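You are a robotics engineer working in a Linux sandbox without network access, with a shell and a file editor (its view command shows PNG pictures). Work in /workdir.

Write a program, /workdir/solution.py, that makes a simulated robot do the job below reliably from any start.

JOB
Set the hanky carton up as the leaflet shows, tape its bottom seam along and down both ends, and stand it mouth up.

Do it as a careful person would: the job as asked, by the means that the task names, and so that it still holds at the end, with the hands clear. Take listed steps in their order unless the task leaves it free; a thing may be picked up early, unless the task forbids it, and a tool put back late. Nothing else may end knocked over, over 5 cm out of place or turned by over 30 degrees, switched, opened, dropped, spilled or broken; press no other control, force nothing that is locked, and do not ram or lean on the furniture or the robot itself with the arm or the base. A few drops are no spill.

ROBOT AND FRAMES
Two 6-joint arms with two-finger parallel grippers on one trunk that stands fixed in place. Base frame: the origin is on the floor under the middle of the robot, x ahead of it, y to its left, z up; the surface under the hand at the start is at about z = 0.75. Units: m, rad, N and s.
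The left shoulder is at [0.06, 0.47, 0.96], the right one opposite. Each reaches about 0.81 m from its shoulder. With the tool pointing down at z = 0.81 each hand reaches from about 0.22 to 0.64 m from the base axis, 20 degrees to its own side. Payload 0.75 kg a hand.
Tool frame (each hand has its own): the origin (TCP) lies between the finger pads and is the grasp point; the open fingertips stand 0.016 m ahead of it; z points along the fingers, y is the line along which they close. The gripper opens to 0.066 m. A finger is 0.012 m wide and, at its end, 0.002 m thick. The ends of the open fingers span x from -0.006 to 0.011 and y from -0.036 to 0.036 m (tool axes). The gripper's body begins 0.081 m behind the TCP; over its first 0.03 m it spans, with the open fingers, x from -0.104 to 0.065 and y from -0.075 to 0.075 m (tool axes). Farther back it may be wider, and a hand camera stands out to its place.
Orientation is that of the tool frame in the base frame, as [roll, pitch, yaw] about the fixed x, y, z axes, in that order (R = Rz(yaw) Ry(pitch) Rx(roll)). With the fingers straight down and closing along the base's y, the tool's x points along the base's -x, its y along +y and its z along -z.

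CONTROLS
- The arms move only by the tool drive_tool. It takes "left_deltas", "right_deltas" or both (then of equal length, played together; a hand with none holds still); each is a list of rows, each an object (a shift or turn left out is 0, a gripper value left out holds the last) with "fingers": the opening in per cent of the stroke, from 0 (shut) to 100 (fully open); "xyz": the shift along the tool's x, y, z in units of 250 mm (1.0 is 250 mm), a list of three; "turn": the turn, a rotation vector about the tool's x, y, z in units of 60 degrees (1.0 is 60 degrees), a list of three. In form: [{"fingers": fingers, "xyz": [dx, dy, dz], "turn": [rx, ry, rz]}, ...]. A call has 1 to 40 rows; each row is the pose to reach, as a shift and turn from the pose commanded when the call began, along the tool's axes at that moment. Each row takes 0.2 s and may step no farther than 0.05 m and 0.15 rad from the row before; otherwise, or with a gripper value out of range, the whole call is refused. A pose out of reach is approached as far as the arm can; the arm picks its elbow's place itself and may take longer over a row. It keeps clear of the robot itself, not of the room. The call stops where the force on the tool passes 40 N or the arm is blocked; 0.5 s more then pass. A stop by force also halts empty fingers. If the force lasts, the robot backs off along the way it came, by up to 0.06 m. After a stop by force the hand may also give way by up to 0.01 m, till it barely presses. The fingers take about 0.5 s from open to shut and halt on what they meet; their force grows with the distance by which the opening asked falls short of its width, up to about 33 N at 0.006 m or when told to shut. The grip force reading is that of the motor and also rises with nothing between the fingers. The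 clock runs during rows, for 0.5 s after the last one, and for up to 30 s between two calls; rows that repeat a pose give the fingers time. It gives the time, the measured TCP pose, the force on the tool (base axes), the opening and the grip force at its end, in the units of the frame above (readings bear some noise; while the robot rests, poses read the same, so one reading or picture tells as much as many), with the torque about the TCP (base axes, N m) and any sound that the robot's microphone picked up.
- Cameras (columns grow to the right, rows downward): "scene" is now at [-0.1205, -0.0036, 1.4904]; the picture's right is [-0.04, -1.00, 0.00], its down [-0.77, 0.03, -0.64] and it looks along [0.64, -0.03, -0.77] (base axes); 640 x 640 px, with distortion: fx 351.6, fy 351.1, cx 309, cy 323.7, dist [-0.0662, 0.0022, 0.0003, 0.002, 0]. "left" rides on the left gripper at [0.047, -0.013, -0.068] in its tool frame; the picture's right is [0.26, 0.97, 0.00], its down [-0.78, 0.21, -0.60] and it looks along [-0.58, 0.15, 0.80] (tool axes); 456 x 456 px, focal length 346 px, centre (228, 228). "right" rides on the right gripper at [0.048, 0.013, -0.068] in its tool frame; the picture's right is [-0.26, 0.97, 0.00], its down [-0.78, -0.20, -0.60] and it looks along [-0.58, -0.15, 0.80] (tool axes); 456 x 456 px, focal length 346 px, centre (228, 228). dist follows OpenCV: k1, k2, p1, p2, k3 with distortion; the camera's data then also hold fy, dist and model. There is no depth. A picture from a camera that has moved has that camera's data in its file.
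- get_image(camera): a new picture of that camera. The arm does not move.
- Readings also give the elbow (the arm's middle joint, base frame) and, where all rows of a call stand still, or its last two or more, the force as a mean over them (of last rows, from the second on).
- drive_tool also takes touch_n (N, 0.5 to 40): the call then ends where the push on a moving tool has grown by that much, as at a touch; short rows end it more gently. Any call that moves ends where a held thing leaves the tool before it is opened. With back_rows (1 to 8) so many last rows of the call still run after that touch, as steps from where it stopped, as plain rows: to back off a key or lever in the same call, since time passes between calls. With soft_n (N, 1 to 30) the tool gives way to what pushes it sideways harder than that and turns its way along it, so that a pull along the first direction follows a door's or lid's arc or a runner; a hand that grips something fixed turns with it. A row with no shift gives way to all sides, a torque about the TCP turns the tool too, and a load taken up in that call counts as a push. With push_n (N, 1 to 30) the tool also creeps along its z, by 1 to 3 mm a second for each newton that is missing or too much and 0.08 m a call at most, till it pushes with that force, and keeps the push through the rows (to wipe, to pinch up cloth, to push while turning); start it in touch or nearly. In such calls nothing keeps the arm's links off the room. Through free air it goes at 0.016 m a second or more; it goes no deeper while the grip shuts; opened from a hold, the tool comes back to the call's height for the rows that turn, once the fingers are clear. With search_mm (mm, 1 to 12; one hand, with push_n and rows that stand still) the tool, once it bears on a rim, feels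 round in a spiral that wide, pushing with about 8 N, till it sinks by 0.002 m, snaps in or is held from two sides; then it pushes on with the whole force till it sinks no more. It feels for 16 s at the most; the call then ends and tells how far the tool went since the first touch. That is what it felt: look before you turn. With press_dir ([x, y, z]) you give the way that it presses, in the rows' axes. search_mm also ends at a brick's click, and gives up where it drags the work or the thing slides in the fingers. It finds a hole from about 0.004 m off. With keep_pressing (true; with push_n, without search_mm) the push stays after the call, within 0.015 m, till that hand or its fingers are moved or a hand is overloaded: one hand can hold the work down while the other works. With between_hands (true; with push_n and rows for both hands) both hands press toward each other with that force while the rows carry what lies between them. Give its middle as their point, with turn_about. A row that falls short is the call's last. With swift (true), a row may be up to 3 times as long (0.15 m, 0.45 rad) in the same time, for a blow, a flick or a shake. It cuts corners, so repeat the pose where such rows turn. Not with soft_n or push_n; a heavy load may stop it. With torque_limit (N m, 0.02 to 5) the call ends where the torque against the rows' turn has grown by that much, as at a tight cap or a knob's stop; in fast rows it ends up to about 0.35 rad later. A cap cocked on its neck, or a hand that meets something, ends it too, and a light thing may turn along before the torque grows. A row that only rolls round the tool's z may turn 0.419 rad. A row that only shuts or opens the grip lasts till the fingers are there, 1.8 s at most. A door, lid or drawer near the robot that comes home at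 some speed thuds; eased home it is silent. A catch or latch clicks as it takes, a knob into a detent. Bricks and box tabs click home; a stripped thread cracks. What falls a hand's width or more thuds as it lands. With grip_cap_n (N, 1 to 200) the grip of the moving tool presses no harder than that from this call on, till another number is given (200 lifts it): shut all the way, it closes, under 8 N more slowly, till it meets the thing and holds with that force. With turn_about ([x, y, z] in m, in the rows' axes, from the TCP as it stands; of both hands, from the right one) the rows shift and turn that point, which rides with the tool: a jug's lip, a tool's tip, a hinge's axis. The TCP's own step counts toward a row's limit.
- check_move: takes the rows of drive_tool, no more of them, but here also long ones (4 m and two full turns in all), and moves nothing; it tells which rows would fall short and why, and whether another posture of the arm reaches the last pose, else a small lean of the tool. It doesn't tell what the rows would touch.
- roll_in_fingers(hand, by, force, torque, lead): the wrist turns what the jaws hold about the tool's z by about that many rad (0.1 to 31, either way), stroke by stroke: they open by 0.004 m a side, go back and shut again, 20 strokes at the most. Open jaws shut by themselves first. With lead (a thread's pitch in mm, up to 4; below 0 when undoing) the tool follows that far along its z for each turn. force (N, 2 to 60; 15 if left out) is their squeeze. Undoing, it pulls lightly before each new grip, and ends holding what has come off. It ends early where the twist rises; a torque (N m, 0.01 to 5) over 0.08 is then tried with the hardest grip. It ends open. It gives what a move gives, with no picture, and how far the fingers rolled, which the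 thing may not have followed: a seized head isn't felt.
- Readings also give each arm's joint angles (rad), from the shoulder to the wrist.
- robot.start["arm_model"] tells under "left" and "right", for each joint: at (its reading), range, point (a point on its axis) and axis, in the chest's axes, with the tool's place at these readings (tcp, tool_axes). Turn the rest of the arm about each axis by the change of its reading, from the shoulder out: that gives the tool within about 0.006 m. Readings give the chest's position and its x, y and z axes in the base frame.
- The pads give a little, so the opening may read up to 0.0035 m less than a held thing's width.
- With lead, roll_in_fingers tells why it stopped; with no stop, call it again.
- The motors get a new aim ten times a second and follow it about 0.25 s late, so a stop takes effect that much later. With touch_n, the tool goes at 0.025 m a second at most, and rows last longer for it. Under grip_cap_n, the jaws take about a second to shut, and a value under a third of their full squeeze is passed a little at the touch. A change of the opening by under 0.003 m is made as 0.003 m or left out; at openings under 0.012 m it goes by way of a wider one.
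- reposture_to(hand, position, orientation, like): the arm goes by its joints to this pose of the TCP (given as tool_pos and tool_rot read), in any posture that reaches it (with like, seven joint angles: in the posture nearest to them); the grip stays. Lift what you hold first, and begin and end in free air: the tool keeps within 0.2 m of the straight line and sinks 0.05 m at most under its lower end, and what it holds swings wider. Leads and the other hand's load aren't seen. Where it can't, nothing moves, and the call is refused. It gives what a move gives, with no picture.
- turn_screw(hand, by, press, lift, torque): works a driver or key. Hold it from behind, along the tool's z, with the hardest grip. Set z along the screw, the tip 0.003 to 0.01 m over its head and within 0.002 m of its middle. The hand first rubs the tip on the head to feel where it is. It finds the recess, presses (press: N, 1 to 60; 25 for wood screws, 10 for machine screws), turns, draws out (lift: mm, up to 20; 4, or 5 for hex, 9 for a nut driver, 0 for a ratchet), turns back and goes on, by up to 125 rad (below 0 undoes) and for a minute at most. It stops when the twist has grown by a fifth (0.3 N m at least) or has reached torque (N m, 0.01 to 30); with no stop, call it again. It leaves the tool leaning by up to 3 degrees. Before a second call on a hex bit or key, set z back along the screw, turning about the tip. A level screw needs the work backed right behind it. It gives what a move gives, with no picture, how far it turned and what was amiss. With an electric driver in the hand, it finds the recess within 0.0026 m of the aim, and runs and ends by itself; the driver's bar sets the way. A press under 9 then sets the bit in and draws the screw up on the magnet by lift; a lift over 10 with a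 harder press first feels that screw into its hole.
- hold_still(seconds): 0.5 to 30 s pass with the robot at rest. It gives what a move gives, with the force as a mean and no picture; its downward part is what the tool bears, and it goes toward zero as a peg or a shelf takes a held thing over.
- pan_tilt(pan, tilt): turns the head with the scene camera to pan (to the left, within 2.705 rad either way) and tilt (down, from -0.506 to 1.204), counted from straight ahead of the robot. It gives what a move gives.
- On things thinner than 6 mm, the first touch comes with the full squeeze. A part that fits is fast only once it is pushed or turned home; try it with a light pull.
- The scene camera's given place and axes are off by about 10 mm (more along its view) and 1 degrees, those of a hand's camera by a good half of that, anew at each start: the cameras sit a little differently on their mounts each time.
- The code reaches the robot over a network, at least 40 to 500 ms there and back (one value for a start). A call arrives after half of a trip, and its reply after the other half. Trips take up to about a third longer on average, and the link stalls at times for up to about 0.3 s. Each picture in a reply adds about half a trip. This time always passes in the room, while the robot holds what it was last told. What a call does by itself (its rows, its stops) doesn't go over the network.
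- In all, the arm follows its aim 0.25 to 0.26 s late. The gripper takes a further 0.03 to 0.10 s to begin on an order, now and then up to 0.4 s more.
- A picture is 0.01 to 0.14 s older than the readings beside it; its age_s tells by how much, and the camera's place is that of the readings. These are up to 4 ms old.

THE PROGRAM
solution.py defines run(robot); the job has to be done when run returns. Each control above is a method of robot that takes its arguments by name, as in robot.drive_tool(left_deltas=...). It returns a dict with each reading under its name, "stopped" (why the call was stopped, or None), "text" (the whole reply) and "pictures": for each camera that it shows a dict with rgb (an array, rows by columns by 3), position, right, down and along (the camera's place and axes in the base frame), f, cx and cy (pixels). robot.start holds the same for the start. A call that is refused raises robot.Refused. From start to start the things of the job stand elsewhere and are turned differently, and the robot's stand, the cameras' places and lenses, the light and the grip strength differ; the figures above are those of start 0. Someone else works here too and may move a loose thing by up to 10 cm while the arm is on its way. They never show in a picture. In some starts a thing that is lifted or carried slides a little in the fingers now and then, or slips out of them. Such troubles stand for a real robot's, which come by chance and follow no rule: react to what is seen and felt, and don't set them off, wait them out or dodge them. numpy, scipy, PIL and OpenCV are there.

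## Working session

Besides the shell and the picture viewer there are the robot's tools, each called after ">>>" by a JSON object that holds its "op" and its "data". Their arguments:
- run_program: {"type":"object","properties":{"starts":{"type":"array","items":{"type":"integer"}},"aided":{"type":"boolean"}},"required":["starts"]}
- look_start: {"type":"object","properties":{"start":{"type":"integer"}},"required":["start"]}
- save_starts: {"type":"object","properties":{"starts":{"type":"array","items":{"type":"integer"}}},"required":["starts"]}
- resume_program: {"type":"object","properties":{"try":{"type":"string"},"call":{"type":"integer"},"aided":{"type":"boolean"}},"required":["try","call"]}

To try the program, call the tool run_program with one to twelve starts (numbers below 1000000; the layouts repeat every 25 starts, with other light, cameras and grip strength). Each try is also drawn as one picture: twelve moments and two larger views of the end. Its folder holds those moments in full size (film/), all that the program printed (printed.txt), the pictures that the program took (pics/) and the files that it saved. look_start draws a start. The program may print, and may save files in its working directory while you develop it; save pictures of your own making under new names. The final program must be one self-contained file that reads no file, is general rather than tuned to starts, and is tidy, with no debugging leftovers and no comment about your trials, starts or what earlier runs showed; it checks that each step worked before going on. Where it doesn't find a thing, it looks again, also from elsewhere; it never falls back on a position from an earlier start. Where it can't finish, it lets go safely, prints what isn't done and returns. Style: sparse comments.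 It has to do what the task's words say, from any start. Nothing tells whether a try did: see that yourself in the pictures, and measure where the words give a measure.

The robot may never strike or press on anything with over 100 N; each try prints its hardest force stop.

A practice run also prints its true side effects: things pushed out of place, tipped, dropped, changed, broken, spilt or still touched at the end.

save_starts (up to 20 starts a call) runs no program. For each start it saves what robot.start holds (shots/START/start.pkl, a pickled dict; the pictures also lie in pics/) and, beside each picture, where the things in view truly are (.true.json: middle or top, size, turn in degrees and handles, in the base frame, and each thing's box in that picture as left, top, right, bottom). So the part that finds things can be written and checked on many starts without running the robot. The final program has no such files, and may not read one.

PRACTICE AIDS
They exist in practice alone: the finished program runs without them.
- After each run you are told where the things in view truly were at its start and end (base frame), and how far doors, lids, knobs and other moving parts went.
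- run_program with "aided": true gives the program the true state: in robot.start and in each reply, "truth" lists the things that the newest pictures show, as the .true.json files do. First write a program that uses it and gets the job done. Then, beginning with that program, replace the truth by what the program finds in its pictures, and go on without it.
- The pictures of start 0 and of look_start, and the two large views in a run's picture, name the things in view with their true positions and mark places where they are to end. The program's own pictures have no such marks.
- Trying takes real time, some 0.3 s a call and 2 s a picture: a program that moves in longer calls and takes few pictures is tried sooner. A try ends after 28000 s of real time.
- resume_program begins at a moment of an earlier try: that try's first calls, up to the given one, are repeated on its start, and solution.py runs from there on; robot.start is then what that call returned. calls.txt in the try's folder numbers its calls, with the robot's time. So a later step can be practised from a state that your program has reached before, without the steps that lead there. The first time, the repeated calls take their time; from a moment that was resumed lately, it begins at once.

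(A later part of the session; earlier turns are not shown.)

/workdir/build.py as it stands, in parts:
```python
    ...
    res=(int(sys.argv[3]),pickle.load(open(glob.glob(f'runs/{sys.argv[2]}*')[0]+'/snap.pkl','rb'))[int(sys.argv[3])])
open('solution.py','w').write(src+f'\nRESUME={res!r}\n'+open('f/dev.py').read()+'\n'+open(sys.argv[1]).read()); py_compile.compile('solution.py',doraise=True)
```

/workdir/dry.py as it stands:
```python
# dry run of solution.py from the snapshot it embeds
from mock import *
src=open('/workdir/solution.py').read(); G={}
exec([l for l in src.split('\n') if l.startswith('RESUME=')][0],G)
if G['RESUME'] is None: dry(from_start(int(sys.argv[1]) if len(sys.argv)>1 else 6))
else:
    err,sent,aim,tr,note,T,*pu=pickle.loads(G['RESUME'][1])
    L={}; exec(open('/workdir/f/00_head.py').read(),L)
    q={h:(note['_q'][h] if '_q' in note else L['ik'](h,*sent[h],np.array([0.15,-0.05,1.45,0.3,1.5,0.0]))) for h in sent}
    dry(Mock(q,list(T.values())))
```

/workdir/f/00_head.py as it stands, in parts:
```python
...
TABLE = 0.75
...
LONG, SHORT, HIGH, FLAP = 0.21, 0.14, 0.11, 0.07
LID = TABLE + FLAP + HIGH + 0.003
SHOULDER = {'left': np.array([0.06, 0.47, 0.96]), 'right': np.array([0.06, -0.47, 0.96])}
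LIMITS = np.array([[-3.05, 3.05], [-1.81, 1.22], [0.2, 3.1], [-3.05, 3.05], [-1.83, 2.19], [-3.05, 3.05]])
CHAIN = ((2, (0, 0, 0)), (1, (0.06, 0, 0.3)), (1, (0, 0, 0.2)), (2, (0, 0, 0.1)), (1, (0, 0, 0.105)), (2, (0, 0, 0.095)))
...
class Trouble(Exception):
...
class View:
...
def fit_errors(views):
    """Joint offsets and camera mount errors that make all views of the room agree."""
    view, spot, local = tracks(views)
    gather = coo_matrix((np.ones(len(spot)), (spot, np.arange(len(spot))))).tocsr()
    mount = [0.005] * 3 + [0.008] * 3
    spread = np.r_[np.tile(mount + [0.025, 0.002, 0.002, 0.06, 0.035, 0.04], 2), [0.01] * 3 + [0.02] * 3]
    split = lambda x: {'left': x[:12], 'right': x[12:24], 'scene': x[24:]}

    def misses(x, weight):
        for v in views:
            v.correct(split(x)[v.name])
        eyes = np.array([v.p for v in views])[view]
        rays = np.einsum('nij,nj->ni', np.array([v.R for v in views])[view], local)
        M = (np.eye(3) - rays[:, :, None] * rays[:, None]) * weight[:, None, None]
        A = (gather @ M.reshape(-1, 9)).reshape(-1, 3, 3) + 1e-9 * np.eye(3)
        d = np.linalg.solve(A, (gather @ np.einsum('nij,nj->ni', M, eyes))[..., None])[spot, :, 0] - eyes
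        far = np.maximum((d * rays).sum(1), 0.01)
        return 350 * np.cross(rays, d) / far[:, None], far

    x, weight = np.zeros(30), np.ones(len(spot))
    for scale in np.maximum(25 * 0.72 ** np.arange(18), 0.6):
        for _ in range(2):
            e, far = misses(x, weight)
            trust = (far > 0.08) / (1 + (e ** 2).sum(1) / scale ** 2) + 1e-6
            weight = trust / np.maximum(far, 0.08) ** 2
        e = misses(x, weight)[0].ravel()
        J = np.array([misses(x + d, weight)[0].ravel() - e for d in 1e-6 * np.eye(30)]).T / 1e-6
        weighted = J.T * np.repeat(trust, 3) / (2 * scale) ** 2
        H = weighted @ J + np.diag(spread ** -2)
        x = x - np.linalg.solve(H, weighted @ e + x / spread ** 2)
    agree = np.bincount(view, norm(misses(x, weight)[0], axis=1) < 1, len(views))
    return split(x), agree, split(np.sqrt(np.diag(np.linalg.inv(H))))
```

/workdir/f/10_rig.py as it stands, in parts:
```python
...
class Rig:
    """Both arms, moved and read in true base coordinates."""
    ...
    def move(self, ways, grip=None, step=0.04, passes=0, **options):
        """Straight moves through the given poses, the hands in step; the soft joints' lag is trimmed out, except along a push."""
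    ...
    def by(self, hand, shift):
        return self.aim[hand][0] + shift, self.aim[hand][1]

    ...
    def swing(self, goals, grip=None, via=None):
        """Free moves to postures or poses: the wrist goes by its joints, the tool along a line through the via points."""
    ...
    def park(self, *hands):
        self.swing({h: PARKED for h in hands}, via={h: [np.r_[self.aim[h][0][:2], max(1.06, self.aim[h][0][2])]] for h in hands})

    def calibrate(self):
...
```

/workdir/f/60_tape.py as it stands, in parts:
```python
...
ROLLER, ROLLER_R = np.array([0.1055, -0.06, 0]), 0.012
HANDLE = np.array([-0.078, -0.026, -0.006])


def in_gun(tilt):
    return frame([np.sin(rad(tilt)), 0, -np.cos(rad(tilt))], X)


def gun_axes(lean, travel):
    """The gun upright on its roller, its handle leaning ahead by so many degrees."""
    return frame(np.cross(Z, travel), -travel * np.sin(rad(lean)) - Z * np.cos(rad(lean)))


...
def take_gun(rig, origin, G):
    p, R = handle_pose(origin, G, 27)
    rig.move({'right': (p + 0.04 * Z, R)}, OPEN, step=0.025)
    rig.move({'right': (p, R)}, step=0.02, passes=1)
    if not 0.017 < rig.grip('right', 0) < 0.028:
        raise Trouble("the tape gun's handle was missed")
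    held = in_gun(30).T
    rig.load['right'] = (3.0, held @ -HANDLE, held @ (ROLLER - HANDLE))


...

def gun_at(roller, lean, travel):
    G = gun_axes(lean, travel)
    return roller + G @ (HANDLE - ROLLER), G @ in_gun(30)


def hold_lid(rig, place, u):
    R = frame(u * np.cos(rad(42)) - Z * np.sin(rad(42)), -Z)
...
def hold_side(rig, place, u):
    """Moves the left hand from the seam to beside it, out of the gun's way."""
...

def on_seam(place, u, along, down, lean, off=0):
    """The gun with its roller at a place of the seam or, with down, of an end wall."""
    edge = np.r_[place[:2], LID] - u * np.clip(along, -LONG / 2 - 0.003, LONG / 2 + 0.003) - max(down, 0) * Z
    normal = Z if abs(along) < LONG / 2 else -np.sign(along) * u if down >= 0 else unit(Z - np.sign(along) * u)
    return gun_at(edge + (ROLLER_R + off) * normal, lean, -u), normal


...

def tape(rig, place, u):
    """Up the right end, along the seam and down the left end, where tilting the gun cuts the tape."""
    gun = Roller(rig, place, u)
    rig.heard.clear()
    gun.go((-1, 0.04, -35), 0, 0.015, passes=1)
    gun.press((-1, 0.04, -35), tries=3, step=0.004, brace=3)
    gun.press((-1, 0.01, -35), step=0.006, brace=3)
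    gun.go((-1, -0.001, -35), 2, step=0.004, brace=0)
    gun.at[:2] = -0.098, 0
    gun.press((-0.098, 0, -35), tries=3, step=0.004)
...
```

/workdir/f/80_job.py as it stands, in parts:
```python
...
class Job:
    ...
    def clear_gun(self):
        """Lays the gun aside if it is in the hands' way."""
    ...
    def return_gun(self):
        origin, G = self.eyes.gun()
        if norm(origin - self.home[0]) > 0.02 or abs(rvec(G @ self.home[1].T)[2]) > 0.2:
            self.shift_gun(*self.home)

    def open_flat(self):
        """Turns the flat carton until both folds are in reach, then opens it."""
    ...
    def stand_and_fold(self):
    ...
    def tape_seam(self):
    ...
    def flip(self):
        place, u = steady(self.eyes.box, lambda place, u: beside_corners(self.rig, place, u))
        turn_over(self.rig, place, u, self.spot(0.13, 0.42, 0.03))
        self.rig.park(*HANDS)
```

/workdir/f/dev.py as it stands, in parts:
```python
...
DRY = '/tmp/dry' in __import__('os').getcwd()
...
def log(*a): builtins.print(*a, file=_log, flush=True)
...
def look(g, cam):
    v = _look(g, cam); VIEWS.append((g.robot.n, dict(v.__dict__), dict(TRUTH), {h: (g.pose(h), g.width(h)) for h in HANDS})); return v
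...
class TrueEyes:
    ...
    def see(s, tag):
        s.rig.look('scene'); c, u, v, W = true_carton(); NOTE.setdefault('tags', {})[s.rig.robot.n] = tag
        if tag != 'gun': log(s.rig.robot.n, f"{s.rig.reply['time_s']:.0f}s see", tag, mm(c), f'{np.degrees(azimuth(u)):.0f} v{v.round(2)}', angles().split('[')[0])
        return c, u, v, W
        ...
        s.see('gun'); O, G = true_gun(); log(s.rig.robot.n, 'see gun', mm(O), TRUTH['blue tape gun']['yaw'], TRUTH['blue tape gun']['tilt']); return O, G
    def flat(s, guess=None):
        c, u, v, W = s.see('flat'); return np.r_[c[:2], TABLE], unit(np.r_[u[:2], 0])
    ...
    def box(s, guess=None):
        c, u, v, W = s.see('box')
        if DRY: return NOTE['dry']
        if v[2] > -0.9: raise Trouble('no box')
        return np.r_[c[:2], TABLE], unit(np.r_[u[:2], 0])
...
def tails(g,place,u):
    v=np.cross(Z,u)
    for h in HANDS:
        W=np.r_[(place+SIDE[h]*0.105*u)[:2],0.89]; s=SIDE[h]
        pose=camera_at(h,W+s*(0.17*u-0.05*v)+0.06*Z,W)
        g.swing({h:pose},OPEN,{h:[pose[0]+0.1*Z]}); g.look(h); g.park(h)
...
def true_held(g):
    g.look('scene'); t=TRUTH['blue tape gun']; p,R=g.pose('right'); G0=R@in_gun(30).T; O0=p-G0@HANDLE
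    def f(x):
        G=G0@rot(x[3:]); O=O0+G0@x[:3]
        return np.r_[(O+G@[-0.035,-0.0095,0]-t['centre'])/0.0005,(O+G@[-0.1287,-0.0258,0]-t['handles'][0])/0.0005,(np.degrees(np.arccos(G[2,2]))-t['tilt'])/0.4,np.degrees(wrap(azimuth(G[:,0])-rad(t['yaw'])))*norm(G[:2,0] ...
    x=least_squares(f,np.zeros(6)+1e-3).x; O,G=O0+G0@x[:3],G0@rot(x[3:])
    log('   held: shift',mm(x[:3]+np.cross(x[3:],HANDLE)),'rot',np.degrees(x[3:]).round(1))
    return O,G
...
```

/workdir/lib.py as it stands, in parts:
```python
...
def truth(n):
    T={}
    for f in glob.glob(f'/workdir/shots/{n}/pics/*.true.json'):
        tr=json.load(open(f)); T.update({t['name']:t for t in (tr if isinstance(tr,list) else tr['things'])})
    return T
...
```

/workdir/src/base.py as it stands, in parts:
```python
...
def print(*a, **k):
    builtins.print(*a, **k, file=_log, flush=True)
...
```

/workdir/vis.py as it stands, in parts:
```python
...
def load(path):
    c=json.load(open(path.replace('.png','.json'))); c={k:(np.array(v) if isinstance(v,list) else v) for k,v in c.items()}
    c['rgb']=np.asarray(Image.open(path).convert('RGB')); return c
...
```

View /workdir/v/a.png

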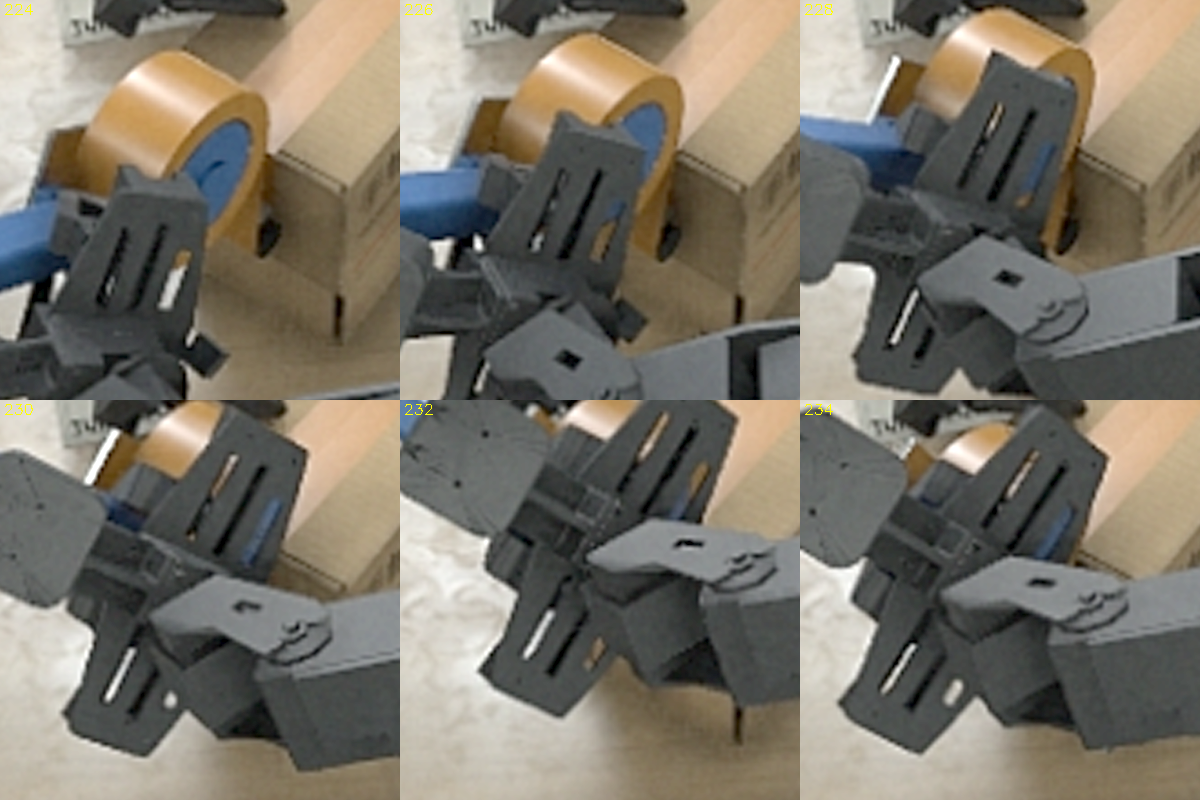

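```bash
cd /workdir && python3 - <<'E'
s=open('f/00_head.py').read()
s=s.replace('''        return 350 * np.cross(rays, d) / far[:, None], far
''','''        return 350 * np.cross(rays, d) / far[:, None], far, eyes[:, 2] + d[:, 2] - FLAT_TOP
''')
s=s.replace('''            e, far = misses(x, weight)
''','''            e, far, height = misses(x, weight)
''')
s=s.replace('''        e = misses(x, weight)[0].ravel()
        J = np.array([misses(x + d, weight)[0].ravel() - e for d in 1e-6 * np.eye(30)]).T / 1e-6
        weighted = J.T * np.repeat(trust, 3) / (2 * scale) ** 2
''','''        flat = np.abs(height) < 0.007
        flat = flat * trust / (1 + ((height - np.median(np.r_[0, height[flat]])) / 0.0015) ** 2)
        flat /= flat.sum() + 30
        e, *J = [np.r_[m.ravel(), flat @ z] for m, _, z in (misses(x + d, weight) for d in 1e-6 * np.eye(31, 30, -1))]
        J = (J - e).T / 1e-6
        weighted = J.T * np.r_[np.repeat(trust, 3) / (2 * scale) ** 2, (scale < 3) / 0.0003 ** 2]
''')
s=s.replace("[0.025, 0.002, 0.002, 0.06, 0.035, 0.04]","[0.025, 0.005, 0.005, 0.06, 0.035, 0.04]")
s=s.replace("LID = TABLE + FLAP + HIGH + 0.003\n","LID = TABLE + FLAP + HIGH + 0.003\nFLAT_TOP = TABLE + 0.0115\n")
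open('f/00_head.py','w').write(s)

s=open('f/60_tape.py').read()
i=s.index('def on_seam(')
s=s[:i]+'''def on_seam(place, u, held, along, up, lean):
    """The tool pose that puts the roller's axle so far along the seam from its middle, and so far above the lid."""
    R = gun_axes(lean, -u) @ held[1].T
    return np.r_[place[:2], LID + up] - along * u - R @ (held[0] + held[1] @ ROLLER), R


def raise_gun(rig, place, u):
    rig.move({'right': rig.by('right', 0.14 * Z)}, step=0.02)
    pose = on_seam(place, u, HELD, -END - 0.03, 0.03, -35)
    rig.swing({'right': pose}, via={'right': [pose[0] + 0.04 * u - 0.03 * np.cross(Z, u)]})


def tape(rig, place, u, held):
    """Up the right end, along the seam and down the left end, where tilting the gun cuts the tape."""
    def roll(along, up, lean, force=0 * Z, brace=None, step=0.006, passes=0):
        ways, push = {'right': on_seam(place, u, held, along, up, lean)}, {'right': force}
        if brace is not None:
            ways['left'], push['left'] = rig.aim['left'], -6 * Z - brace * force
        rig.heard.clear()
        rig.move(ways, step=step, passes=passes, push=push)
        return 'rip' in rig.heard

    def run_on(stops, normal, force, **options):
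        for stop in stops:
            pulled = roll(*stop, -force * normal, **options)
            if 'snap' in rig.heard:
                raise Trouble('the tape parted')
            force = min(force + 1.5 * (not pulled), 10)

    roll(-END - 0.02, -0.04, -35, step=0.02, passes=1)
    roll(-END, -0.04, -35, -2 * u, 0.6)
    force = next((f for f in (6, 7.5, 9, 11) if roll(-END, -0.04, -35, -f * u, 0.6)), None)
    if force is None:
        raise Trouble('the tape does not stick')
    run_on([(-END, -0.018, -35), (-END, 0, -35)], u, force, brace=0.6)
    roll(0.004 - END, 0.01, -35, -3 * u, 0.3)
    roll(0.015 - END, 0.017, -35, -1.5 * u, 0)
    roll(0.023 - END, 0.014, -35)
    run_on([(a, ROLLER_R, lean) for a, lean in ((-0.096, -35), (-0.075, -27), (-0.052, -20), (-0.028, -13), (-0.004, -6), (0.02, 0))], Z, 6)
    rig.move({'left': [rig.by('left', 0.02 * Z - 0.01 * u), rig.by('left', 0.05 * Z - 0.09 * u + 0.13 * np.cross(Z, u))]}, step=0.025)
    run_on([(a, ROLLER_R, lean) for a, lean in ((0.038, 11), (0.056, 22), (0.074, 33), (0.092, 44))], Z, 6)
    hold_side(rig, place, u)
    roll(0.103, ROLLER_R, 48, -5 * Z)
    roll(END - 0.002, 0.011, 50, -Z)
    roll(END + 0.007, 0, 52)
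    roll(END + 0.006, -0.013, 54)
    run_on([(END, -0.013, 54)], -u, 7, step=0.002)
    run_on([(END, -0.033, 55), (END, -0.054, 55)], -u, 7.5)
    for lean in (48, 42, 36):
        roll(END, -0.054, lean, 6 * u, step=0.003)
        if 'snap' in rig.heard:
            break
    roll(END + 0.03, -0.05, lean)
    roll(END + 0.05, 0.01, lean)
    rig.move({'left': rig.by('left', 0.04 * Z + 0.03 * Y)})
    rig.park('left')
    rig.move({'right': [rig.by('right', 0.03 * Z - 0.04 * Y), rig.by('right', 0.06 * Z - 0.2 * Y)]}, step=0.012)
'''
s=s.replace('''def gun_at(roller, lean, travel):
    G = gun_axes(lean, travel)
    return roller + G @ (HANDLE - ROLLER), G @ in_gun(30)


''','')
s=s.replace('''def gun_axes(''','''HELD = (-HANDLE @ in_gun(30), in_gun(30).T)


def gun_axes(''',1)
s=s.replace("HANDLE = np.array([-0.078, -0.026, -0.006])\n","HANDLE = np.array([-0.078, -0.026, -0.006])\nEND = LONG / 2 + 0.003 + ROLLER_R\n")
s=s.replace('''    held = in_gun(30).T
    rig.load['right'] = (3.0, held @ -HANDLE, held @ (ROLLER - HANDLE))''','''    rig.load['right'] = (3.0, HELD[0], HELD[0] + HELD[1] @ ROLLER)''')
open('f/60_tape.py','w').write(s)
s=open('f/80_job.py').read()
s=s.replace("        tape(rig, place, u)\n","        tape(rig, place, u, eyes.held_gun())\n")
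open('f/80_job.py','w').write(s)
s=open('f/dev.py').read()
s=s.replace("    def flat(s, guess=None):","""    def held_gun(s):
        if DRY: return HELD
        O,G=true_held(s.rig); NOTE['tags'][s.rig.robot.n]='held'; s.rig.look('right'); p,R=s.rig.pose('right'); return (O-p)@R,R.T@G
    def flat(s, guess=None):""")
open('f/dev.py','w').write(s)
E
cat > m/a.py <<'E'
def main(robot):
    g=Rig(robot); QUIET[0]=True; g.calibrate(); QUIET[0]=False
    j=Job(g); log('edge',j.edge); NOTE['home']=j.home
    j.clear_gun(); j.open_flat(); j.stand_and_fold(); j.tape_seam(); tails(g,*j.eyes.box()); j.flip(); j.return_gun(); j.eyes.see('end')
E
python3 chk2.py; python3 build.py m/a.py && for s in 1 14; do python3 dry.py $s | tail -3; done
```

```text
runs/047_start10 488 [array([ 1.3,  0.6, -0.3, -2. , -0.9,  1. ]), array([-0.6, -0. ,  0.5,  0.4,  1.3, -0.4])]
  z hist [  0   0   0   0   0   0   0   0   3   0   1  11 161  17   2   6   2   1   4   0]
  leaflet n 265 dist [-20] yaw -81.9 -81.0 tilt -30.4 0
runs/047_start6 487 [array([ 2.1,  0.5, -0.4, -5.2, -2. ,  1. ]), array([-0.2,  0.4, -0.4, -0.7,  1.1, -2.3])]
  z hist [  0   0   0   1   0   0   0   0   0   0   2   0  15 164  21   4   4   0   2   4]
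  leaflet n 241 dist [-16] yaw -74.1 -73.0 tilt -30.5 0
runs/048_start10 452 [array([ 1.3,  0.6, -0.3, -2. , -0.9,  0.9]), array([-0.6, -0.1,  0.5,  0.4,  1.3, -0.4])]
  z hist [  0   0   0   0   0   0   0   0   2   1   1   5 166   9   3   3   1   3   1   2]
  leaflet n 238 dist [-20] yaw -81.9 -81.0 tilt -30.2 0
runs/048_start6 479 [array([ 2.1,  0.4, -0.3, -5.2, -2. ,  1.2]), array([-0.2,  0.4, -0.4, -0.7,  1.1, -2.4])]
  z hist [  0   0   0   0   0   0   0   0   1   0   3   2  15 164  20   4   2   0   2   3]
  leaflet n 236 dist [-16] yaw -74.0 -73.0 tilt -30.5 0
```

```bash
cd /workdir && python3 - <<'E'
from lib import *
for n in range(25):
    T=truth(n); t=T.get('hanky carton back wall'); g=T.get('blue tape gun')
    print(n,t and (t['centre'][2],t['now']),g and g['size'], T.get('hanky carton',{}).get('size'),end=' | ' if n%2==0 else '\n')
E
```

```text
0 (0.76, 178.0) [0.307, 0.125, 0.058] [0.21, 0.11, 0.003] | 1 (0.76, 178.0) [0.307, 0.125, 0.058] [0.21, 0.11, 0.003]
2 (0.76, 178.0) [0.307, 0.125, 0.058] None | 3 (0.76, 178.0) [0.307, 0.125, 0.058] [0.21, 0.11, 0.003]
4 (0.76, 178.0) [0.307, 0.125, 0.058] [0.21, 0.11, 0.003] | 5 (0.76, 178.0) [0.307, 0.125, 0.058] [0.21, 0.11, 0.003]
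6 (0.76, 178.0) [0.307, 0.125, 0.058] [0.21, 0.11, 0.003] | 7 (0.76, 178.0) [0.307, 0.125, 0.058] None
8 (0.76, 178.0) [0.307, 0.125, 0.058] [0.21, 0.11, 0.003] | 9 (0.76, 178.0) [0.307, 0.125, 0.058] None
10 (0.76, 178.0) [0.307, 0.125, 0.058] [0.21, 0.11, 0.003] | 11 (0.76, 178.0) [0.307, 0.125, 0.058] None
12 (0.76, 178.0) [0.307, 0.125, 0.058] [0.21, 0.11, 0.003] | 13 (0.76, 178.0) [0.307, 0.125, 0.058] [0.21, 0.11, 0.003]
14 (0.76, 178.0) [0.307, 0.125, 0.058] [0.21, 0.11, 0.003] | 15 (0.76, 178.0) [0.307, 0.125, 0.058] [0.21, 0.11, 0.003]
16 (0.76, 178.0) [0.307, 0.125, 0.058] [0.21, 0.11, 0.003] | 17 (0.76, 178.0) [0.307, 0.125, 0.058] [0.21, 0.11, 0.003]
18 (0.76, 178.0) [0.307, 0.125, 0.058] [0.21, 0.11, 0.003] | 19 (0.76, 178.0) [0.307, 0.125, 0.058] [0.21, 0.11, 0.003]
20 (0.76, 178.0) [0.307, 0.125, 0.058] [0.21, 0.11, 0.003] | 21 (0.76, 178.0) [0.307, 0.125, 0.058] [0.21, 0.11, 0.003]
22 (0.76, 178.0) [0.307, 0.125, 0.058] [0.21, 0.11, 0.003] | 23 (0.76, 178.0) None [0.21, 0.11, 0.003]
24 (0.76, 178.0) [0.307, 0.125, 0.058] [0.21, 0.11, 0.003] | 
```

>>> {"op": "run_program", "data": {"starts": [0,1,2,3,7,17], "aided": true}}

```text
start 0: the program ran to its end; ended at 184 s after 116 calls; force stops 1, the hardest at 40 N; side effects: hanky carton left bottom is still touched; hanky carton right bottom is still touched; picture: runs/059_start0/film.png
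truly, at the start (base frame, m): hanky carton middle [0.488, 0.053, 0.751], turned -83.0 degrees; hanky carton back bottom flap middle [0.417, -0.097, 0.76], turned to 0.0 degrees (shut 90.0, open 0.0); hanky carton front bottom flap middle [0.399, 0.041, 0.751], turned to 0.0 degrees (shut 90.0, open 0.0); hanky carton back wall middle [0.507, -0.086, 0.76], turned to 178.0 degrees (shut 90.0, open 0.0); hanky carton left bottom flap middle [0.398, 0.077, 0.757], turned to 0.0 degrees (shut 90.0, open 0.0); blue tape gun middle [0.463, -0.285, 0.779], turned 10.0 degrees; hanky carton left wall middle [0.484, 0.088, 0.757], turned to 2.0 degrees (shut 90.0, open 0.0); hanky carton back top flap middle [0.596, -0.074, 0.76], turned to 0.0 degrees (shut 90.0, open 0.0); hanky carton left top flap middle [0.57, 0.099, 0.757], turned to 0.0 degrees (shut 90.0, open 0.0); hanky carton front top flap middle [0.578, 0.065, 0.751], turned to 0.0 degrees (shut 90.0, open 0.0); marker pen middle [0.605, 0.425, 0.759], turned 7.0 degrees
truly, at the end (base frame, m): hanky carton middle [0.31, 0.078, 0.89], turned -108.0 degrees; hanky carton left bottom flap middle [0.401, 0.132, 0.949], turned to 53.4 degrees (shut 90.0, open 0.0); hanky carton right bottom flap middle [0.339, -0.06, 0.989], turned to -36.8 degrees (shut 90.0, open 0.0); hanky carton right wall middle [0.342, -0.053, 0.907], turned to 81.9 degrees (shut 90.0, open 0.0); hanky carton back bottom flap middle [0.447, 0.029, 0.979], turned to -1.3 degrees (shut 90.0, open 0.0); hanky carton front bottom flap middle [0.313, 0.093, 0.979], turned to -6.9 degrees (shut 90.0, open 0.0); hanky carton back wall middle [0.439, 0.016, 0.889], turned to 98.1 degrees (shut 90.0, open 0.0); hanky carton left wall middle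 [0.407, 0.147, 0.873], turned to 81.9 degrees (shut 90.0, open 0.0); hanky carton right top flap middle [0.336, -0.065, 0.821], turned to -0.0 degrees (shut 90.0, open 0.0); hanky carton back top flap middle [0.428, 0.004, 0.801], turned to 7.4 degrees (shut 90.0, open 0.0); hanky carton left top flap middle [0.401, 0.135, 0.787], turned to 0.0 degrees (shut 90.0, open 0.0); hanky carton front top flap middle [0.303, 0.066, 0.801], turned to -0.6 degrees (shut 90.0, open 0.0); blue tape gun middle [0.461, -0.406, 0.779], turned -10.0 degrees; carton leaflet middle [0.819, 0.08, 0.883], turned -105.0 degrees
truly, parts that move: hanky carton back bottom flap turns from 90 (shut) to 0 (open) degrees: 0 at the start, -5.7 to 1.9 on the way, -1.3 at the end; hanky carton front bottom flap turns from 90 (shut) to 0 (open) degrees: 0 at the start, -10.4 to 0.2 on the way, -6.9 at the end; hanky carton back wall turns from 90 (shut) to 0 (open) degrees: 178 at the start, 45 to 178 on the way, 98.1 at the end; hanky carton left bottom flap turns from 90 (shut) to 0 (open) degrees: 0 at the start, 0 to 57 on the way, 53.4 at the end; hanky carton left wall turns from 90 (shut) to 0 (open) degrees: 2 at the start, 2 to 135 on the way, 81.9 at the end; hanky carton back top flap turns from 90 (shut) to 0 (open) degrees: 0 at the start, -1.1 to 11.3 on the way, 7.4 at the end; hanky carton left top flap turns from 90 (shut) to 0 (open) degrees: 0 at the start, 0 to 0 on the way, 0 at the end; hanky carton front top flap turns from 90 (shut) to 0 (open) degrees: 0 at the start, -4.5 to 1.3 on the way, -0.6 at the end

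start 1: the program ran to its end; ended at 120 s after 79 calls; force stops 0; side effects: none; picture: runs/059_start1/film.png
truly, at the start (base frame, m): hanky carton middle [0.394, -0.147, 0.751], turned -69.0 degrees; hanky carton left wall middle [0.382, -0.114, 0.757], turned to 2.0 degrees (shut 90.0, open 0.0); hanky carton left top flap middle [0.463, -0.083, 0.757], turned to 0.0 degrees (shut 90.0, open 0.0); hanky carton left bottom flap middle [0.301, -0.145, 0.757], turned to 0.0 degrees (shut 90.0, open 0.0); hanky carton back bottom flap middle [0.36, -0.31, 0.76], turned to 0.0 degrees (shut 90.0, open 0.0); hanky carton front top flap middle [0.479, -0.114, 0.751], turned to 0.0 degrees (shut 90.0, open 0.0); hanky carton front bottom flap middle [0.31, -0.179, 0.751], turned to 0.0 degrees (shut 90.0, open 0.0); hanky carton back wall middle [0.445, -0.277, 0.76], turned to 178.0 degrees (shut 90.0, open 0.0); marker pen middle [0.555, 0.225, 0.759], turned 7.0 degrees; hanky carton back top flap middle [0.529, -0.245, 0.76], turned to 0.0 degrees (shut 90.0, open 0.0); blue tape gun middle [0.459, -0.516, 0.779], turned -22.0 degrees; carton leaflet middle [0.727, -0.078, 0.883], turned -93.0 degrees; new tape roll middle [0.555, 0.315, 0.774], turned -90.0 degrees
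truly, at the end (base frame, m): hanky carton middle [0.418, 0.007, 0.751], turned -90.0 degrees; hanky carton back bottom flap middle [0.328, -0.006, 0.894], turned to 0.0 degrees (shut 90.0, open 0.0); hanky carton right bottom flap middle [0.332, -0.106, 0.823], turned to -0.0 degrees (shut 90.0, open 0.0); hanky carton back wall middle [0.418, -0.005, 0.894], turned to 95.2 degrees (shut 90.0, open 0.0); hanky carton front bottom flap middle [0.328, 0.007, 0.752], turned to -0.0 degrees (shut 90.0, open 0.0); hanky carton left bottom flap middle [0.331, 0.107, 0.823], turned to 0.0 degrees (shut 90.0, open 0.0); hanky carton left wall middle [0.418, 0.108, 0.823], turned to 84.8 degrees (shut 90.0, open 0.0); hanky carton back top flap middle [0.509, -0.005, 0.894], turned to 0.0 degrees (shut 90.0, open 0.0); hanky carton right top flap middle [0.506, -0.105, 0.823], turned to 0.1 degrees (shut 90.0, open 0.0); hanky carton front top flap middle [0.509, 0.007, 0.752], turned to 0.2 degrees (shut 90.0, open 0.0); hanky carton left top flap middle [0.505, 0.108, 0.823], turned to 0.0 degrees (shut 90.0, open 0.0); new tape roll middle [0.555, 0.315, 0.774], turned -90.0 degrees; marker pen middle [0.555, 0.225, 0.759], turned 7.0 degrees
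truly, parts that move: hanky carton left wall turns from 90 (shut) to 0 (open) degrees: 2 at the start, 2 to 135 on the way, 84.8 at the end; hanky carton left top flap turns from 90 (shut) to 0 (open) degrees: 0 at the start, 0 to 0 on the way, 0 at the end; hanky carton left bottom flap turns from 90 (shut) to 0 (open) degrees: 0 at the start, 0 to 0 on the way, 0 at the end; hanky carton back bottom flap turns from 90 (shut) to 0 (open) degrees: 0 at the start, 0 to 0 on the way, 0 at the end; hanky carton front top flap turns from 90 (shut) to 0 (open) degrees: 0 at the start, 0 to 0.2 on the way, 0.2 at the end; hanky carton front bottom flap turns from 90 (shut) to 0 (open) degrees: 0 at the start, 0 to 0 on the way, -0 at the end; hanky carton back wall turns from 90 (shut) to 0 (open) degrees: 178 at the start, 45 to 178 on the way, 95.2 at the end; hanky carton back top flap turns from 90 (shut) to 0 (open) degrees: 0 at the start, 0 to 0 on the way, 0 at the end

start 2: the program ran to its end; ended at 82 s after 49 calls; force stops 0; side effects: hanky carton back bottom is still touched; hanky carton back top is still touched; picture: runs/059_start2/film.png
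truly, at the start (base frame, m): hanky carton back top flap middle [0.359, -0.109, 0.76], turned to 0.0 degrees (shut 90.0, open 0.0); hanky carton back bottom flap middle [0.323, 0.068, 0.76], turned to 0.0 degrees (shut 90.0, open 0.0); hanky carton back wall middle [0.341, -0.02, 0.76], turned to 178.0 degrees (shut 90.0, open 0.0); hanky carton right wall middle [0.306, -0.027, 0.754], turned to 2.0 degrees (shut 90.0, open 0.0); hanky carton front bottom flap middle [0.46, 0.096, 0.751], turned to 0.0 degrees (shut 90.0, open 0.0); hanky carton left bottom flap middle [0.495, 0.1, 0.757], turned to 0.0 degrees (shut 90.0, open 0.0); hanky carton front top flap middle [0.496, -0.081, 0.751], turned to 0.0 degrees (shut 90.0, open 0.0); hanky carton left top flap middle [0.53, -0.071, 0.757], turned to 0.0 degrees (shut 90.0, open 0.0); hanky carton left wall middle [0.513, 0.014, 0.757], turned to 2.0 degrees (shut 90.0, open 0.0); marker pen middle [0.555, 0.275, 0.759], turned 7.0 degrees; new tape roll middle [0.555, 0.365, 0.774], turned -90.0 degrees; blue tape gun middle [0.463, -0.434, 0.779], turned -1.0 degrees
truly, at the end (base frame, m): hanky carton middle [0.403, 0.06, 0.752], turned -125.0 degrees; hanky carton back top flap middle [0.397, -0.107, 0.762], turned to -0.5 degrees (shut 90.0, open 0.0); hanky carton back bottom flap middle [0.249, -0.003, 0.764], turned to -1.0 degrees (shut 90.0, open 0.0); hanky carton right top flap middle [0.374, -0.133, 0.755], turned to 0.4 degrees (shut 90.0, open 0.0); hanky carton front bottom flap middle [0.329, 0.112, 0.754], turned to 0.0 degrees (shut 90.0, open 0.0); hanky carton front top flap middle [0.477, 0.008, 0.752], turned to 0.6 degrees (shut 90.0, open 0.0); hanky carton left bottom flap middle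 [0.352, 0.139, 0.76], turned to 0.0 degrees (shut 90.0, open 0.0); hanky carton left top flap middle [0.495, 0.039, 0.758], turned to -0.1 degrees (shut 90.0, open 0.0); hanky carton back wall middle [0.323, -0.055, 0.763], turned to 177.2 degrees (shut 90.0, open 0.0); hanky carton left wall middle [0.424, 0.089, 0.759], turned to 2.8 degrees (shut 90.0, open 0.0); carton leaflet middle [0.758, -0.119, 0.883], turned -94.0 degrees; blue tape gun middle [0.463, -0.434, 0.779], turned -1.0 degrees; marker pen middle [0.555, 0.275, 0.759], turned 7.0 degrees; new tape roll middle [0.555, 0.365, 0.774], turned -90.0 degrees
truly, parts that move: hanky carton back top flap turns from 90 (shut) to 0 (open) degrees: 0 at the start, -0.5 to 0.6 on the way, -0.5 at the end; hanky carton back bottom flap turns from 90 (shut) to 0 (open) degrees: 0 at the start, -1 to 0.6 on the way, -1 at the end; hanky carton back wall turns from 90 (shut) to 0 (open) degrees: 178 at the start, 176.5 to 178 on the way, 177.2 at the end; hanky carton right wall turns from 90 (shut) to 0 (open) degrees: 2 at the start, 2 to 2 on the way, 2 at the end; hanky carton front bottom flap turns from 90 (shut) to 0 (open) degrees: 0 at the start, 0 to 0 on the way, 0 at the end; hanky carton left bottom flap turns from 90 (shut) to 0 (open) degrees: 0 at the start, 0 to 0 on the way, 0 at the end; hanky carton front top flap turns from 90 (shut) to 0 (open) degrees: 0 at the start, 0 to 0.6 on the way, 0.6 at the end; hanky carton left top flap turns from 90 (shut) to 0 (open) degrees: 0 at the start, -0.1 to 0 on the way, -0.1 at the end

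start 3: the program ran to its end; ended at 263 s after 149 calls; force stops 0; side effects: hanky carton back bottom is still touched; picture: runs/059_start3/film.png
truly, at the start (base frame, m): hanky carton middle [0.405, -0.131, 0.751], turned -63.0 degrees; hanky carton left wall middle [0.389, -0.099, 0.757], turned to 2.0 degrees (shut 90.0, open 0.0); hanky carton left top flap middle [0.467, -0.06, 0.757], turned to 0.0 degrees (shut 90.0, open 0.0); hanky carton left bottom flap middle [0.311, -0.138, 0.757], turned to 0.0 degrees (shut 90.0, open 0.0); hanky carton front top flap middle [0.486, -0.09, 0.751], turned to 0.0 degrees (shut 90.0, open 0.0); hanky carton front bottom flap middle [0.324, -0.171, 0.751], turned to 0.0 degrees (shut 90.0, open 0.0); blue tape gun middle [0.476, -0.474, 0.779], turned -22.0 degrees; hanky carton back bottom flap middle [0.387, -0.296, 0.76], turned to 0.0 degrees (shut 90.0, open 0.0); hanky carton back wall middle [0.468, -0.256, 0.76], turned to 178.0 degrees (shut 90.0, open 0.0); hanky carton back top flap middle [0.548, -0.215, 0.76], turned to 0.0 degrees (shut 90.0, open 0.0); carton leaflet middle [0.715, -0.043, 0.883], turned -73.0 degrees; marker pen middle [0.605, 0.275, 0.759], turned 7.0 degrees
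truly, at the end (base frame, m): hanky carton middle [0.367, -0.061, 0.906], turned -39.0 degrees; hanky carton back bottom flap middle [0.462, 0.004, 1.026], turned to 7.3 degrees (shut 90.0, open 0.0); hanky carton back wall middle [0.474, 0.028, 0.94], turned to 100.8 degrees (shut 90.0, open 0.0); hanky carton front bottom flap middle [0.375, -0.058, 0.988], turned to 50.6 degrees (shut 90.0, open 0.0); hanky carton left bottom flap middle [0.312, 0.054, 1.004], turned to -50.3 degrees (shut 90.0, open 0.0); hanky carton left wall middle [0.338, 0.051, 0.929], turned to 79.2 degrees (shut 90.0, open 0.0); hanky carton right bottom flap middle [0.498, -0.109, 1.0], turned to -11.6 degrees (shut 90.0, open 0.0); hanky carton right wall middle [0.503, -0.083, 0.917], turned to 79.2 degrees (shut 90.0, open 0.0); hanky carton back top flap middle [0.485, 0.049, 0.853], turned to -1.3 degrees (shut 90.0, open 0.0); hanky carton left top flap middle [0.348, 0.071, 0.845], turned to -1.3 degrees (shut 90.0, open 0.0); hanky carton front top flap middle [0.378, -0.039, 0.819], turned to 1.0 degrees (shut 90.0, open 0.0); hanky carton right top flap middle [0.513, -0.063, 0.833], turned to 0.3 degrees (shut 90.0, open 0.0); carton leaflet middle [0.715, -0.043, 0.883], turned -73.0 degrees; marker pen middle [0.605, 0.275, 0.759], turned 7.0 degrees; blue tape gun middle [0.477, -0.5, 0.779], turned -25.0 degrees; new tape roll middle [0.605, 0.365, 0.774], turned -90.0 degrees
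truly, parts that move: hanky carton left wall turns from 90 (shut) to 0 (open) degrees: 2 at the start, 2 to 135 on the way, 79.2 at the end; hanky carton left top flap turns from 90 (shut) to 0 (open) degrees: 0 at the start, -3.1 to 0 on the way, -1.3 at the end; hanky carton left bottom flap turns from 90 (shut) to 0 (open) degrees: 0 at the start, -90.1 to 16.9 on the way, -50.3 at the end; hanky carton front top flap turns from 90 (shut) to 0 (open) degrees: 0 at the start, 0 to 10.7 on the way, 1 at the end; hanky carton front bottom flap turns from 90 (shut) to 0 (open) degrees: 0 at the start, -0.6 to 90.4 on the way, 50.6 at the end; hanky carton back bottom flap turns from 90 (shut) to 0 (open) degrees: 0 at the start, -5.3 to 25 on the way, 7.3 at the end; hanky carton back wall turns from 90 (shut) to 0 (open) degrees: 178 at the start, 45 to 178 on the way, 100.8 at the end; hanky carton back top flap turns from 90 (shut) to 0 (open) degrees: 0 at the start, -9.8 to 2.5 on the way, -1.3 at the end

start 7: the program ran to its end; ended at 106 s after 64 calls; force stops 0; side effects: hanky carton back bottom is still touched; hanky carton back top is still touched; picture: runs/059_start7/film.png
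truly, at the start (base frame, m): hanky carton left bottom flap middle [0.294, -0.066, 0.757], turned to 0.0 degrees (shut 90.0, open 0.0); hanky carton front bottom flap middle [0.329, -0.065, 0.751], turned to 0.0 degrees (shut 90.0, open 0.0); blue tape gun middle [0.383, -0.261, 0.779], turned -14.0 degrees; hanky carton back bottom flap middle [0.468, -0.047, 0.76], turned to 0.0 degrees (shut 90.0, open 0.0); hanky carton left wall middle [0.283, 0.021, 0.757], turned to 2.0 degrees (shut 90.0, open 0.0); hanky carton back wall middle [0.457, 0.042, 0.76], turned to 178.0 degrees (shut 90.0, open 0.0); hanky carton left top flap middle [0.273, 0.107, 0.757], turned to 0.0 degrees (shut 90.0, open 0.0); hanky carton front top flap middle [0.307, 0.115, 0.751], turned to 0.0 degrees (shut 90.0, open 0.0); hanky carton back top flap middle [0.446, 0.132, 0.76], turned to 0.0 degrees (shut 90.0, open 0.0); carton leaflet middle [0.68, 0.101, 0.883], turned -91.0 degrees; marker pen middle [0.505, 0.375, 0.759], turned 7.0 degrees
truly, at the end (base frame, m): hanky carton middle [0.323, 0.066, 0.752], turned -54.0 degrees; hanky carton front top flap middle [0.396, 0.119, 0.752], turned to 0.4 degrees (shut 90.0, open 0.0); hanky carton front bottom flap middle [0.249, 0.013, 0.752], turned to 0.0 degrees (shut 90.0, open 0.0); hanky carton left top flap middle [0.372, 0.146, 0.759], turned to 0.0 degrees (shut 90.0, open 0.0); hanky carton left bottom flap middle [0.232, 0.043, 0.76], turned to 0.0 degrees (shut 90.0, open 0.0); hanky carton back bottom flap middle [0.332, -0.1, 0.764], turned to -0.8 degrees (shut 90.0, open 0.0); hanky carton back top flap middle [0.478, 0.006, 0.763], turned to -0.7 degrees (shut 90.0, open 0.0); hanky carton right bottom flap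 middle [0.355, -0.127, 0.756], turned to -0.1 degrees (shut 90.0, open 0.0); hanky carton left wall middle [0.302, 0.094, 0.759], turned to 3.2 degrees (shut 90.0, open 0.0); hanky carton back wall middle [0.405, -0.047, 0.763], turned to 176.8 degrees (shut 90.0, open 0.0); carton leaflet middle [0.68, 0.101, 0.883], turned -91.0 degrees; marker pen middle [0.505, 0.375, 0.759], turned 7.0 degrees; new tape roll middle [0.505, 0.465, 0.774], turned -90.0 degrees; blue tape gun middle [0.388, -0.394, 0.779], turned -8.0 degrees
truly, parts that move: hanky carton left bottom flap turns from 90 (shut) to 0 (open) degrees: 0 at the start, 0 to 0 on the way, 0 at the end; hanky carton front bottom flap turns from 90 (shut) to 0 (open) degrees: 0 at the start, 0 to 0 on the way, 0 at the end; hanky carton back bottom flap turns from 90 (shut) to 0 (open) degrees: 0 at the start, -0.8 to 0.6 on the way, -0.8 at the end; hanky carton left wall turns from 90 (shut) to 0 (open) degrees: 2 at the start, 2 to 3.5 on the way, 3.2 at the end; hanky carton back wall turns from 90 (shut) to 0 (open) degrees: 178 at the start, 176.5 to 178 on the way, 176.8 at the end; hanky carton left top flap turns from 90 (shut) to 0 (open) degrees: 0 at the start, 0 to 0 on the way, 0 at the end; hanky carton front top flap turns from 90 (shut) to 0 (open) degrees: 0 at the start, 0 to 0.4 on the way, 0.4 at the end; hanky carton back top flap turns from 90 (shut) to 0 (open) degrees: 0 at the start, -0.7 to 0.5 on the way, -0.7 at the end

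start 17: the program ran to its end; ended at 318 s after 224 calls; force stops 0; side effects: hanky carton back bottom is still touched; tape gun is still touched; picture: runs/059_start17/film.png
truly, at the start (base frame, m): hanky carton middle [0.453, -0.065, 0.751], turned 78.0 degrees; hanky carton back top flap middle [0.393, 0.091, 0.76], turned to 0.0 degrees (shut 90.0, open 0.0); hanky carton left wall middle [0.445, -0.099, 0.757], turned to 2.0 degrees (shut 90.0, open 0.0); blue tape gun middle [0.539, -0.448, 0.779], turned -18.0 degrees; hanky carton left top flap middle [0.36, -0.081, 0.757], turned to 0.0 degrees (shut 90.0, open 0.0); hanky carton front top flap middle [0.364, -0.046, 0.751], turned to 0.0 degrees (shut 90.0, open 0.0); hanky carton left bottom flap middle [0.531, -0.117, 0.757], turned to 0.0 degrees (shut 90.0, open 0.0); hanky carton back wall middle [0.481, 0.072, 0.76], turned to 178.0 degrees (shut 90.0, open 0.0); hanky carton back bottom flap middle [0.57, 0.053, 0.76], turned to 0.0 degrees (shut 90.0, open 0.0)
truly, at the end (base frame, m): hanky carton middle [0.378, -0.146, 0.875], turned -45.0 degrees; hanky carton back bottom flap middle [0.456, -0.071, 0.93], turned to 90.5 degrees (shut 90.0, open 0.0); hanky carton left bottom flap middle [0.378, -0.046, 0.925], turned to 92.3 degrees (shut 90.0, open 0.0); hanky carton front bottom flap middle [0.403, -0.121, 0.93], turned to 90.4 degrees (shut 90.0, open 0.0); blue tape gun middle [0.296, 0.045, 1.03], turned -50.0 degrees; hanky carton back wall middle [0.481, -0.046, 0.875], turned to 91.3 degrees (shut 90.0, open 0.0); hanky carton left wall middle [0.354, -0.021, 0.875], turned to 88.7 degrees (shut 90.0, open 0.0); hanky carton back top flap middle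 [0.48, -0.046, 0.785], turned to 0.6 degrees (shut 90.0, open 0.0); hanky carton left top flap middle [0.353, -0.02, 0.788], turned to -1.0 degrees (shut 90.0, open 0.0); hanky carton front top flap middle [0.379, -0.145, 0.785], turned to 1.9 degrees (shut 90.0, open 0.0); marker pen middle [0.655, 0.225, 0.759], turned 7.0 degrees; carton leaflet middle [0.871, -0.144, 0.883], turned -74.0 degrees
truly, parts that move: hanky carton back top flap turns from 90 (shut) to 0 (open) degrees: 0 at the start, -3.5 to 1.4 on the way, 0.6 at the end; hanky carton left wall turns from 90 (shut) to 0 (open) degrees: 2 at the start, 2 to 135 on the way, 88.7 at the end; hanky carton left top flap turns from 90 (shut) to 0 (open) degrees: 0 at the start, -1.4 to 0 on the way, -1 at the end; hanky carton front top flap turns from 90 (shut) to 0 (open) degrees: 0 at the start, -0.1 to 6.8 on the way, 1.9 at the end; hanky carton left bottom flap turns from 90 (shut) to 0 (open) degrees: 0 at the start, -2.3 to 157.1 on the way, 92.3 at the end; hanky carton back wall turns from 90 (shut) to 0 (open) degrees: 178 at the start, 45 to 178 on the way, 91.3 at the end; hanky carton back bottom flap turns from 90 (shut) to 0 (open) degrees: 0 at the start, -6 to 90.5 on the way, 90.5 at the end; hanky carton right top flap turns from 90 (shut) to 0 (open) degrees: -0 at the start, -0 to 1.1 on the way, 1.1 at the end
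```

```bash
cd /workdir && cat > S <<'E'
#!/bin/bash
for d in /workdir/runs/$1*; do echo "== $d"; grep -v 'heard: rip[, rip]*$' $d/log.txt | grep -E 'see (box|tube|flat|end)|!!|ENDED|held|^say' | cut -c1-${2:-150} | awk '{k=$0; sub(/^[0-9]+ [0-9]+s /,"",k); if(k!=p)print; p=k}' | tail -${3:-100}; grep -A12 Traceback $d/printed.txt; done
E
chmod +x S; ./S 059 130
```

```text
== /workdir/runs/059_start0
30 43s see flat [498 -15 759] -83 v[ 0.99  0.13 -0.  ] W=2  
75 124s see tube [423 0 823] -89 v[ 1.    0.01 -0.  ] W=86  
85 140s see box [400 -1 878] -93 v[-0.03 -0.   -1.  ] W=85 bB=-2 
96 156s see box [387 -0 875] -92 v[-0. -0. -1.] W=88 lB=9 
110 174s see box [379 23 875] -95 v[-0. -0. -1.] W=69 lB=6 
  !! 116 drive_tool stopped in row 2 (left hand): the force on the tool passed its limit at 40 N (the readings are from after the 
ENDED Trouble('stopped in row 2 (left hand): the force on the tool passed its limit at 40 N (the readings are from after the stop)
== /workdir/runs/059_start1
30 38s see flat [419 -210 759] -69 v[ 0.93  0.36 -0.  ] W=2  
78 115s see tube [418 3 823] -90 v[ 1. -0. -0.] W=85  
  !! 79 drive_tool right hand out of reach, approached as far as the arm can: row 22 (row 22: the arm would meet the robot's body;
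ENDED Trouble('a pose is out of reach')
== /workdir/runs/059_start17
30 39s see flat [466 2 759] 78 v[-0.98  0.21 -0.  ] W=2  
52 75s see flat [451 -3 759] 44 v[-0.69  0.72 -0.  ] W=2  
77 109s see flat [448 -8 759] -56 v[ 0.83  0.56 -0.  ] W=2  
110 153s see tube [474 -8 823] -87 v[ 1.    0.05 -0.  ] W=86  
119 167s see box [424 0 881] -93 v[-0.02 -0.   -1.  ] W=86 bB=-2 
131 182s see box [433 -9 875] -95 v[-0. -0. -1.] W=86 lB=59 
146 200s see box [428 6 875] -91 v[-0. -0. -1.] W=87 lB=59 rB=55 
158 216s see box [426 2 875] -92 v[-0. -0. -1.] W=88 lB=90 rB=92 
167 230s see box [440 -86 875] -45 v[-0. -0. -1.] W=87 lB=90 rB=92 
181 250s see box [429 -95 875] -45 v[-0. -0. -1.] W=89 bB=45 fB=49 lB=90 rB=92 
192 264s see box [429 -95 875] -46 v[-0. -0. -1.] W=89 bB=90 fB=90 lB=91 rB=92 
   held: shift [2 5 7] rot [-0.6  5.3  0.4]
  !! 224 drive_tool heard: snap, rip
ENDED Trouble('the tape parted')
== /workdir/runs/059_start2
30 46s see flat [411 -6 759] -168 v[ 0.2  -0.98 -0.  ] 
  !! 49 drive_tool left hand out of reach, approached as far as the arm can: row 1 (row 1: the arm would meet the robot's body; sh
ENDED Trouble('a pose is out of reach')
== /workdir/runs/059_start3
30 49s see flat [436 -192 759] -63 v[ 0.89  0.45 -0.  ] W=2  
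77 142s see tube [415 2 823] -89 v[ 1.    0.02 -0.  ] W=86  
87 161s see box [397 1 877] -92 v[-0.03 -0.   -1.  ] W=86  
99 180s see box [390 -8 875] -93 v[-0. -0. -1.] W=88 lB=5 
115 204s see box [379 16 875] -95 v[-0. -0. -1.] W=69 lB=3 
127 224s see box [369 29 875] -107 v[-0. -0. -1.] W=72 lB=-12 rB=-12 
136 241s see box [406 -80 875] -40 v[-0. -0. -1.] W=72 lB=-12 rB=-12 
ENDED Trouble('the long flaps jam on the short ones')
== /workdir/runs/059_start7
30 43s see flat [386 33 759] 7 v[-0.12  0.99 -0.  ] 
  !! 64 drive_tool right hand out of reach, approached as far as the arm can: row 1 (row 1: the arm would meet the robot's body; s
ENDED Trouble('a pose is out of reach')
```

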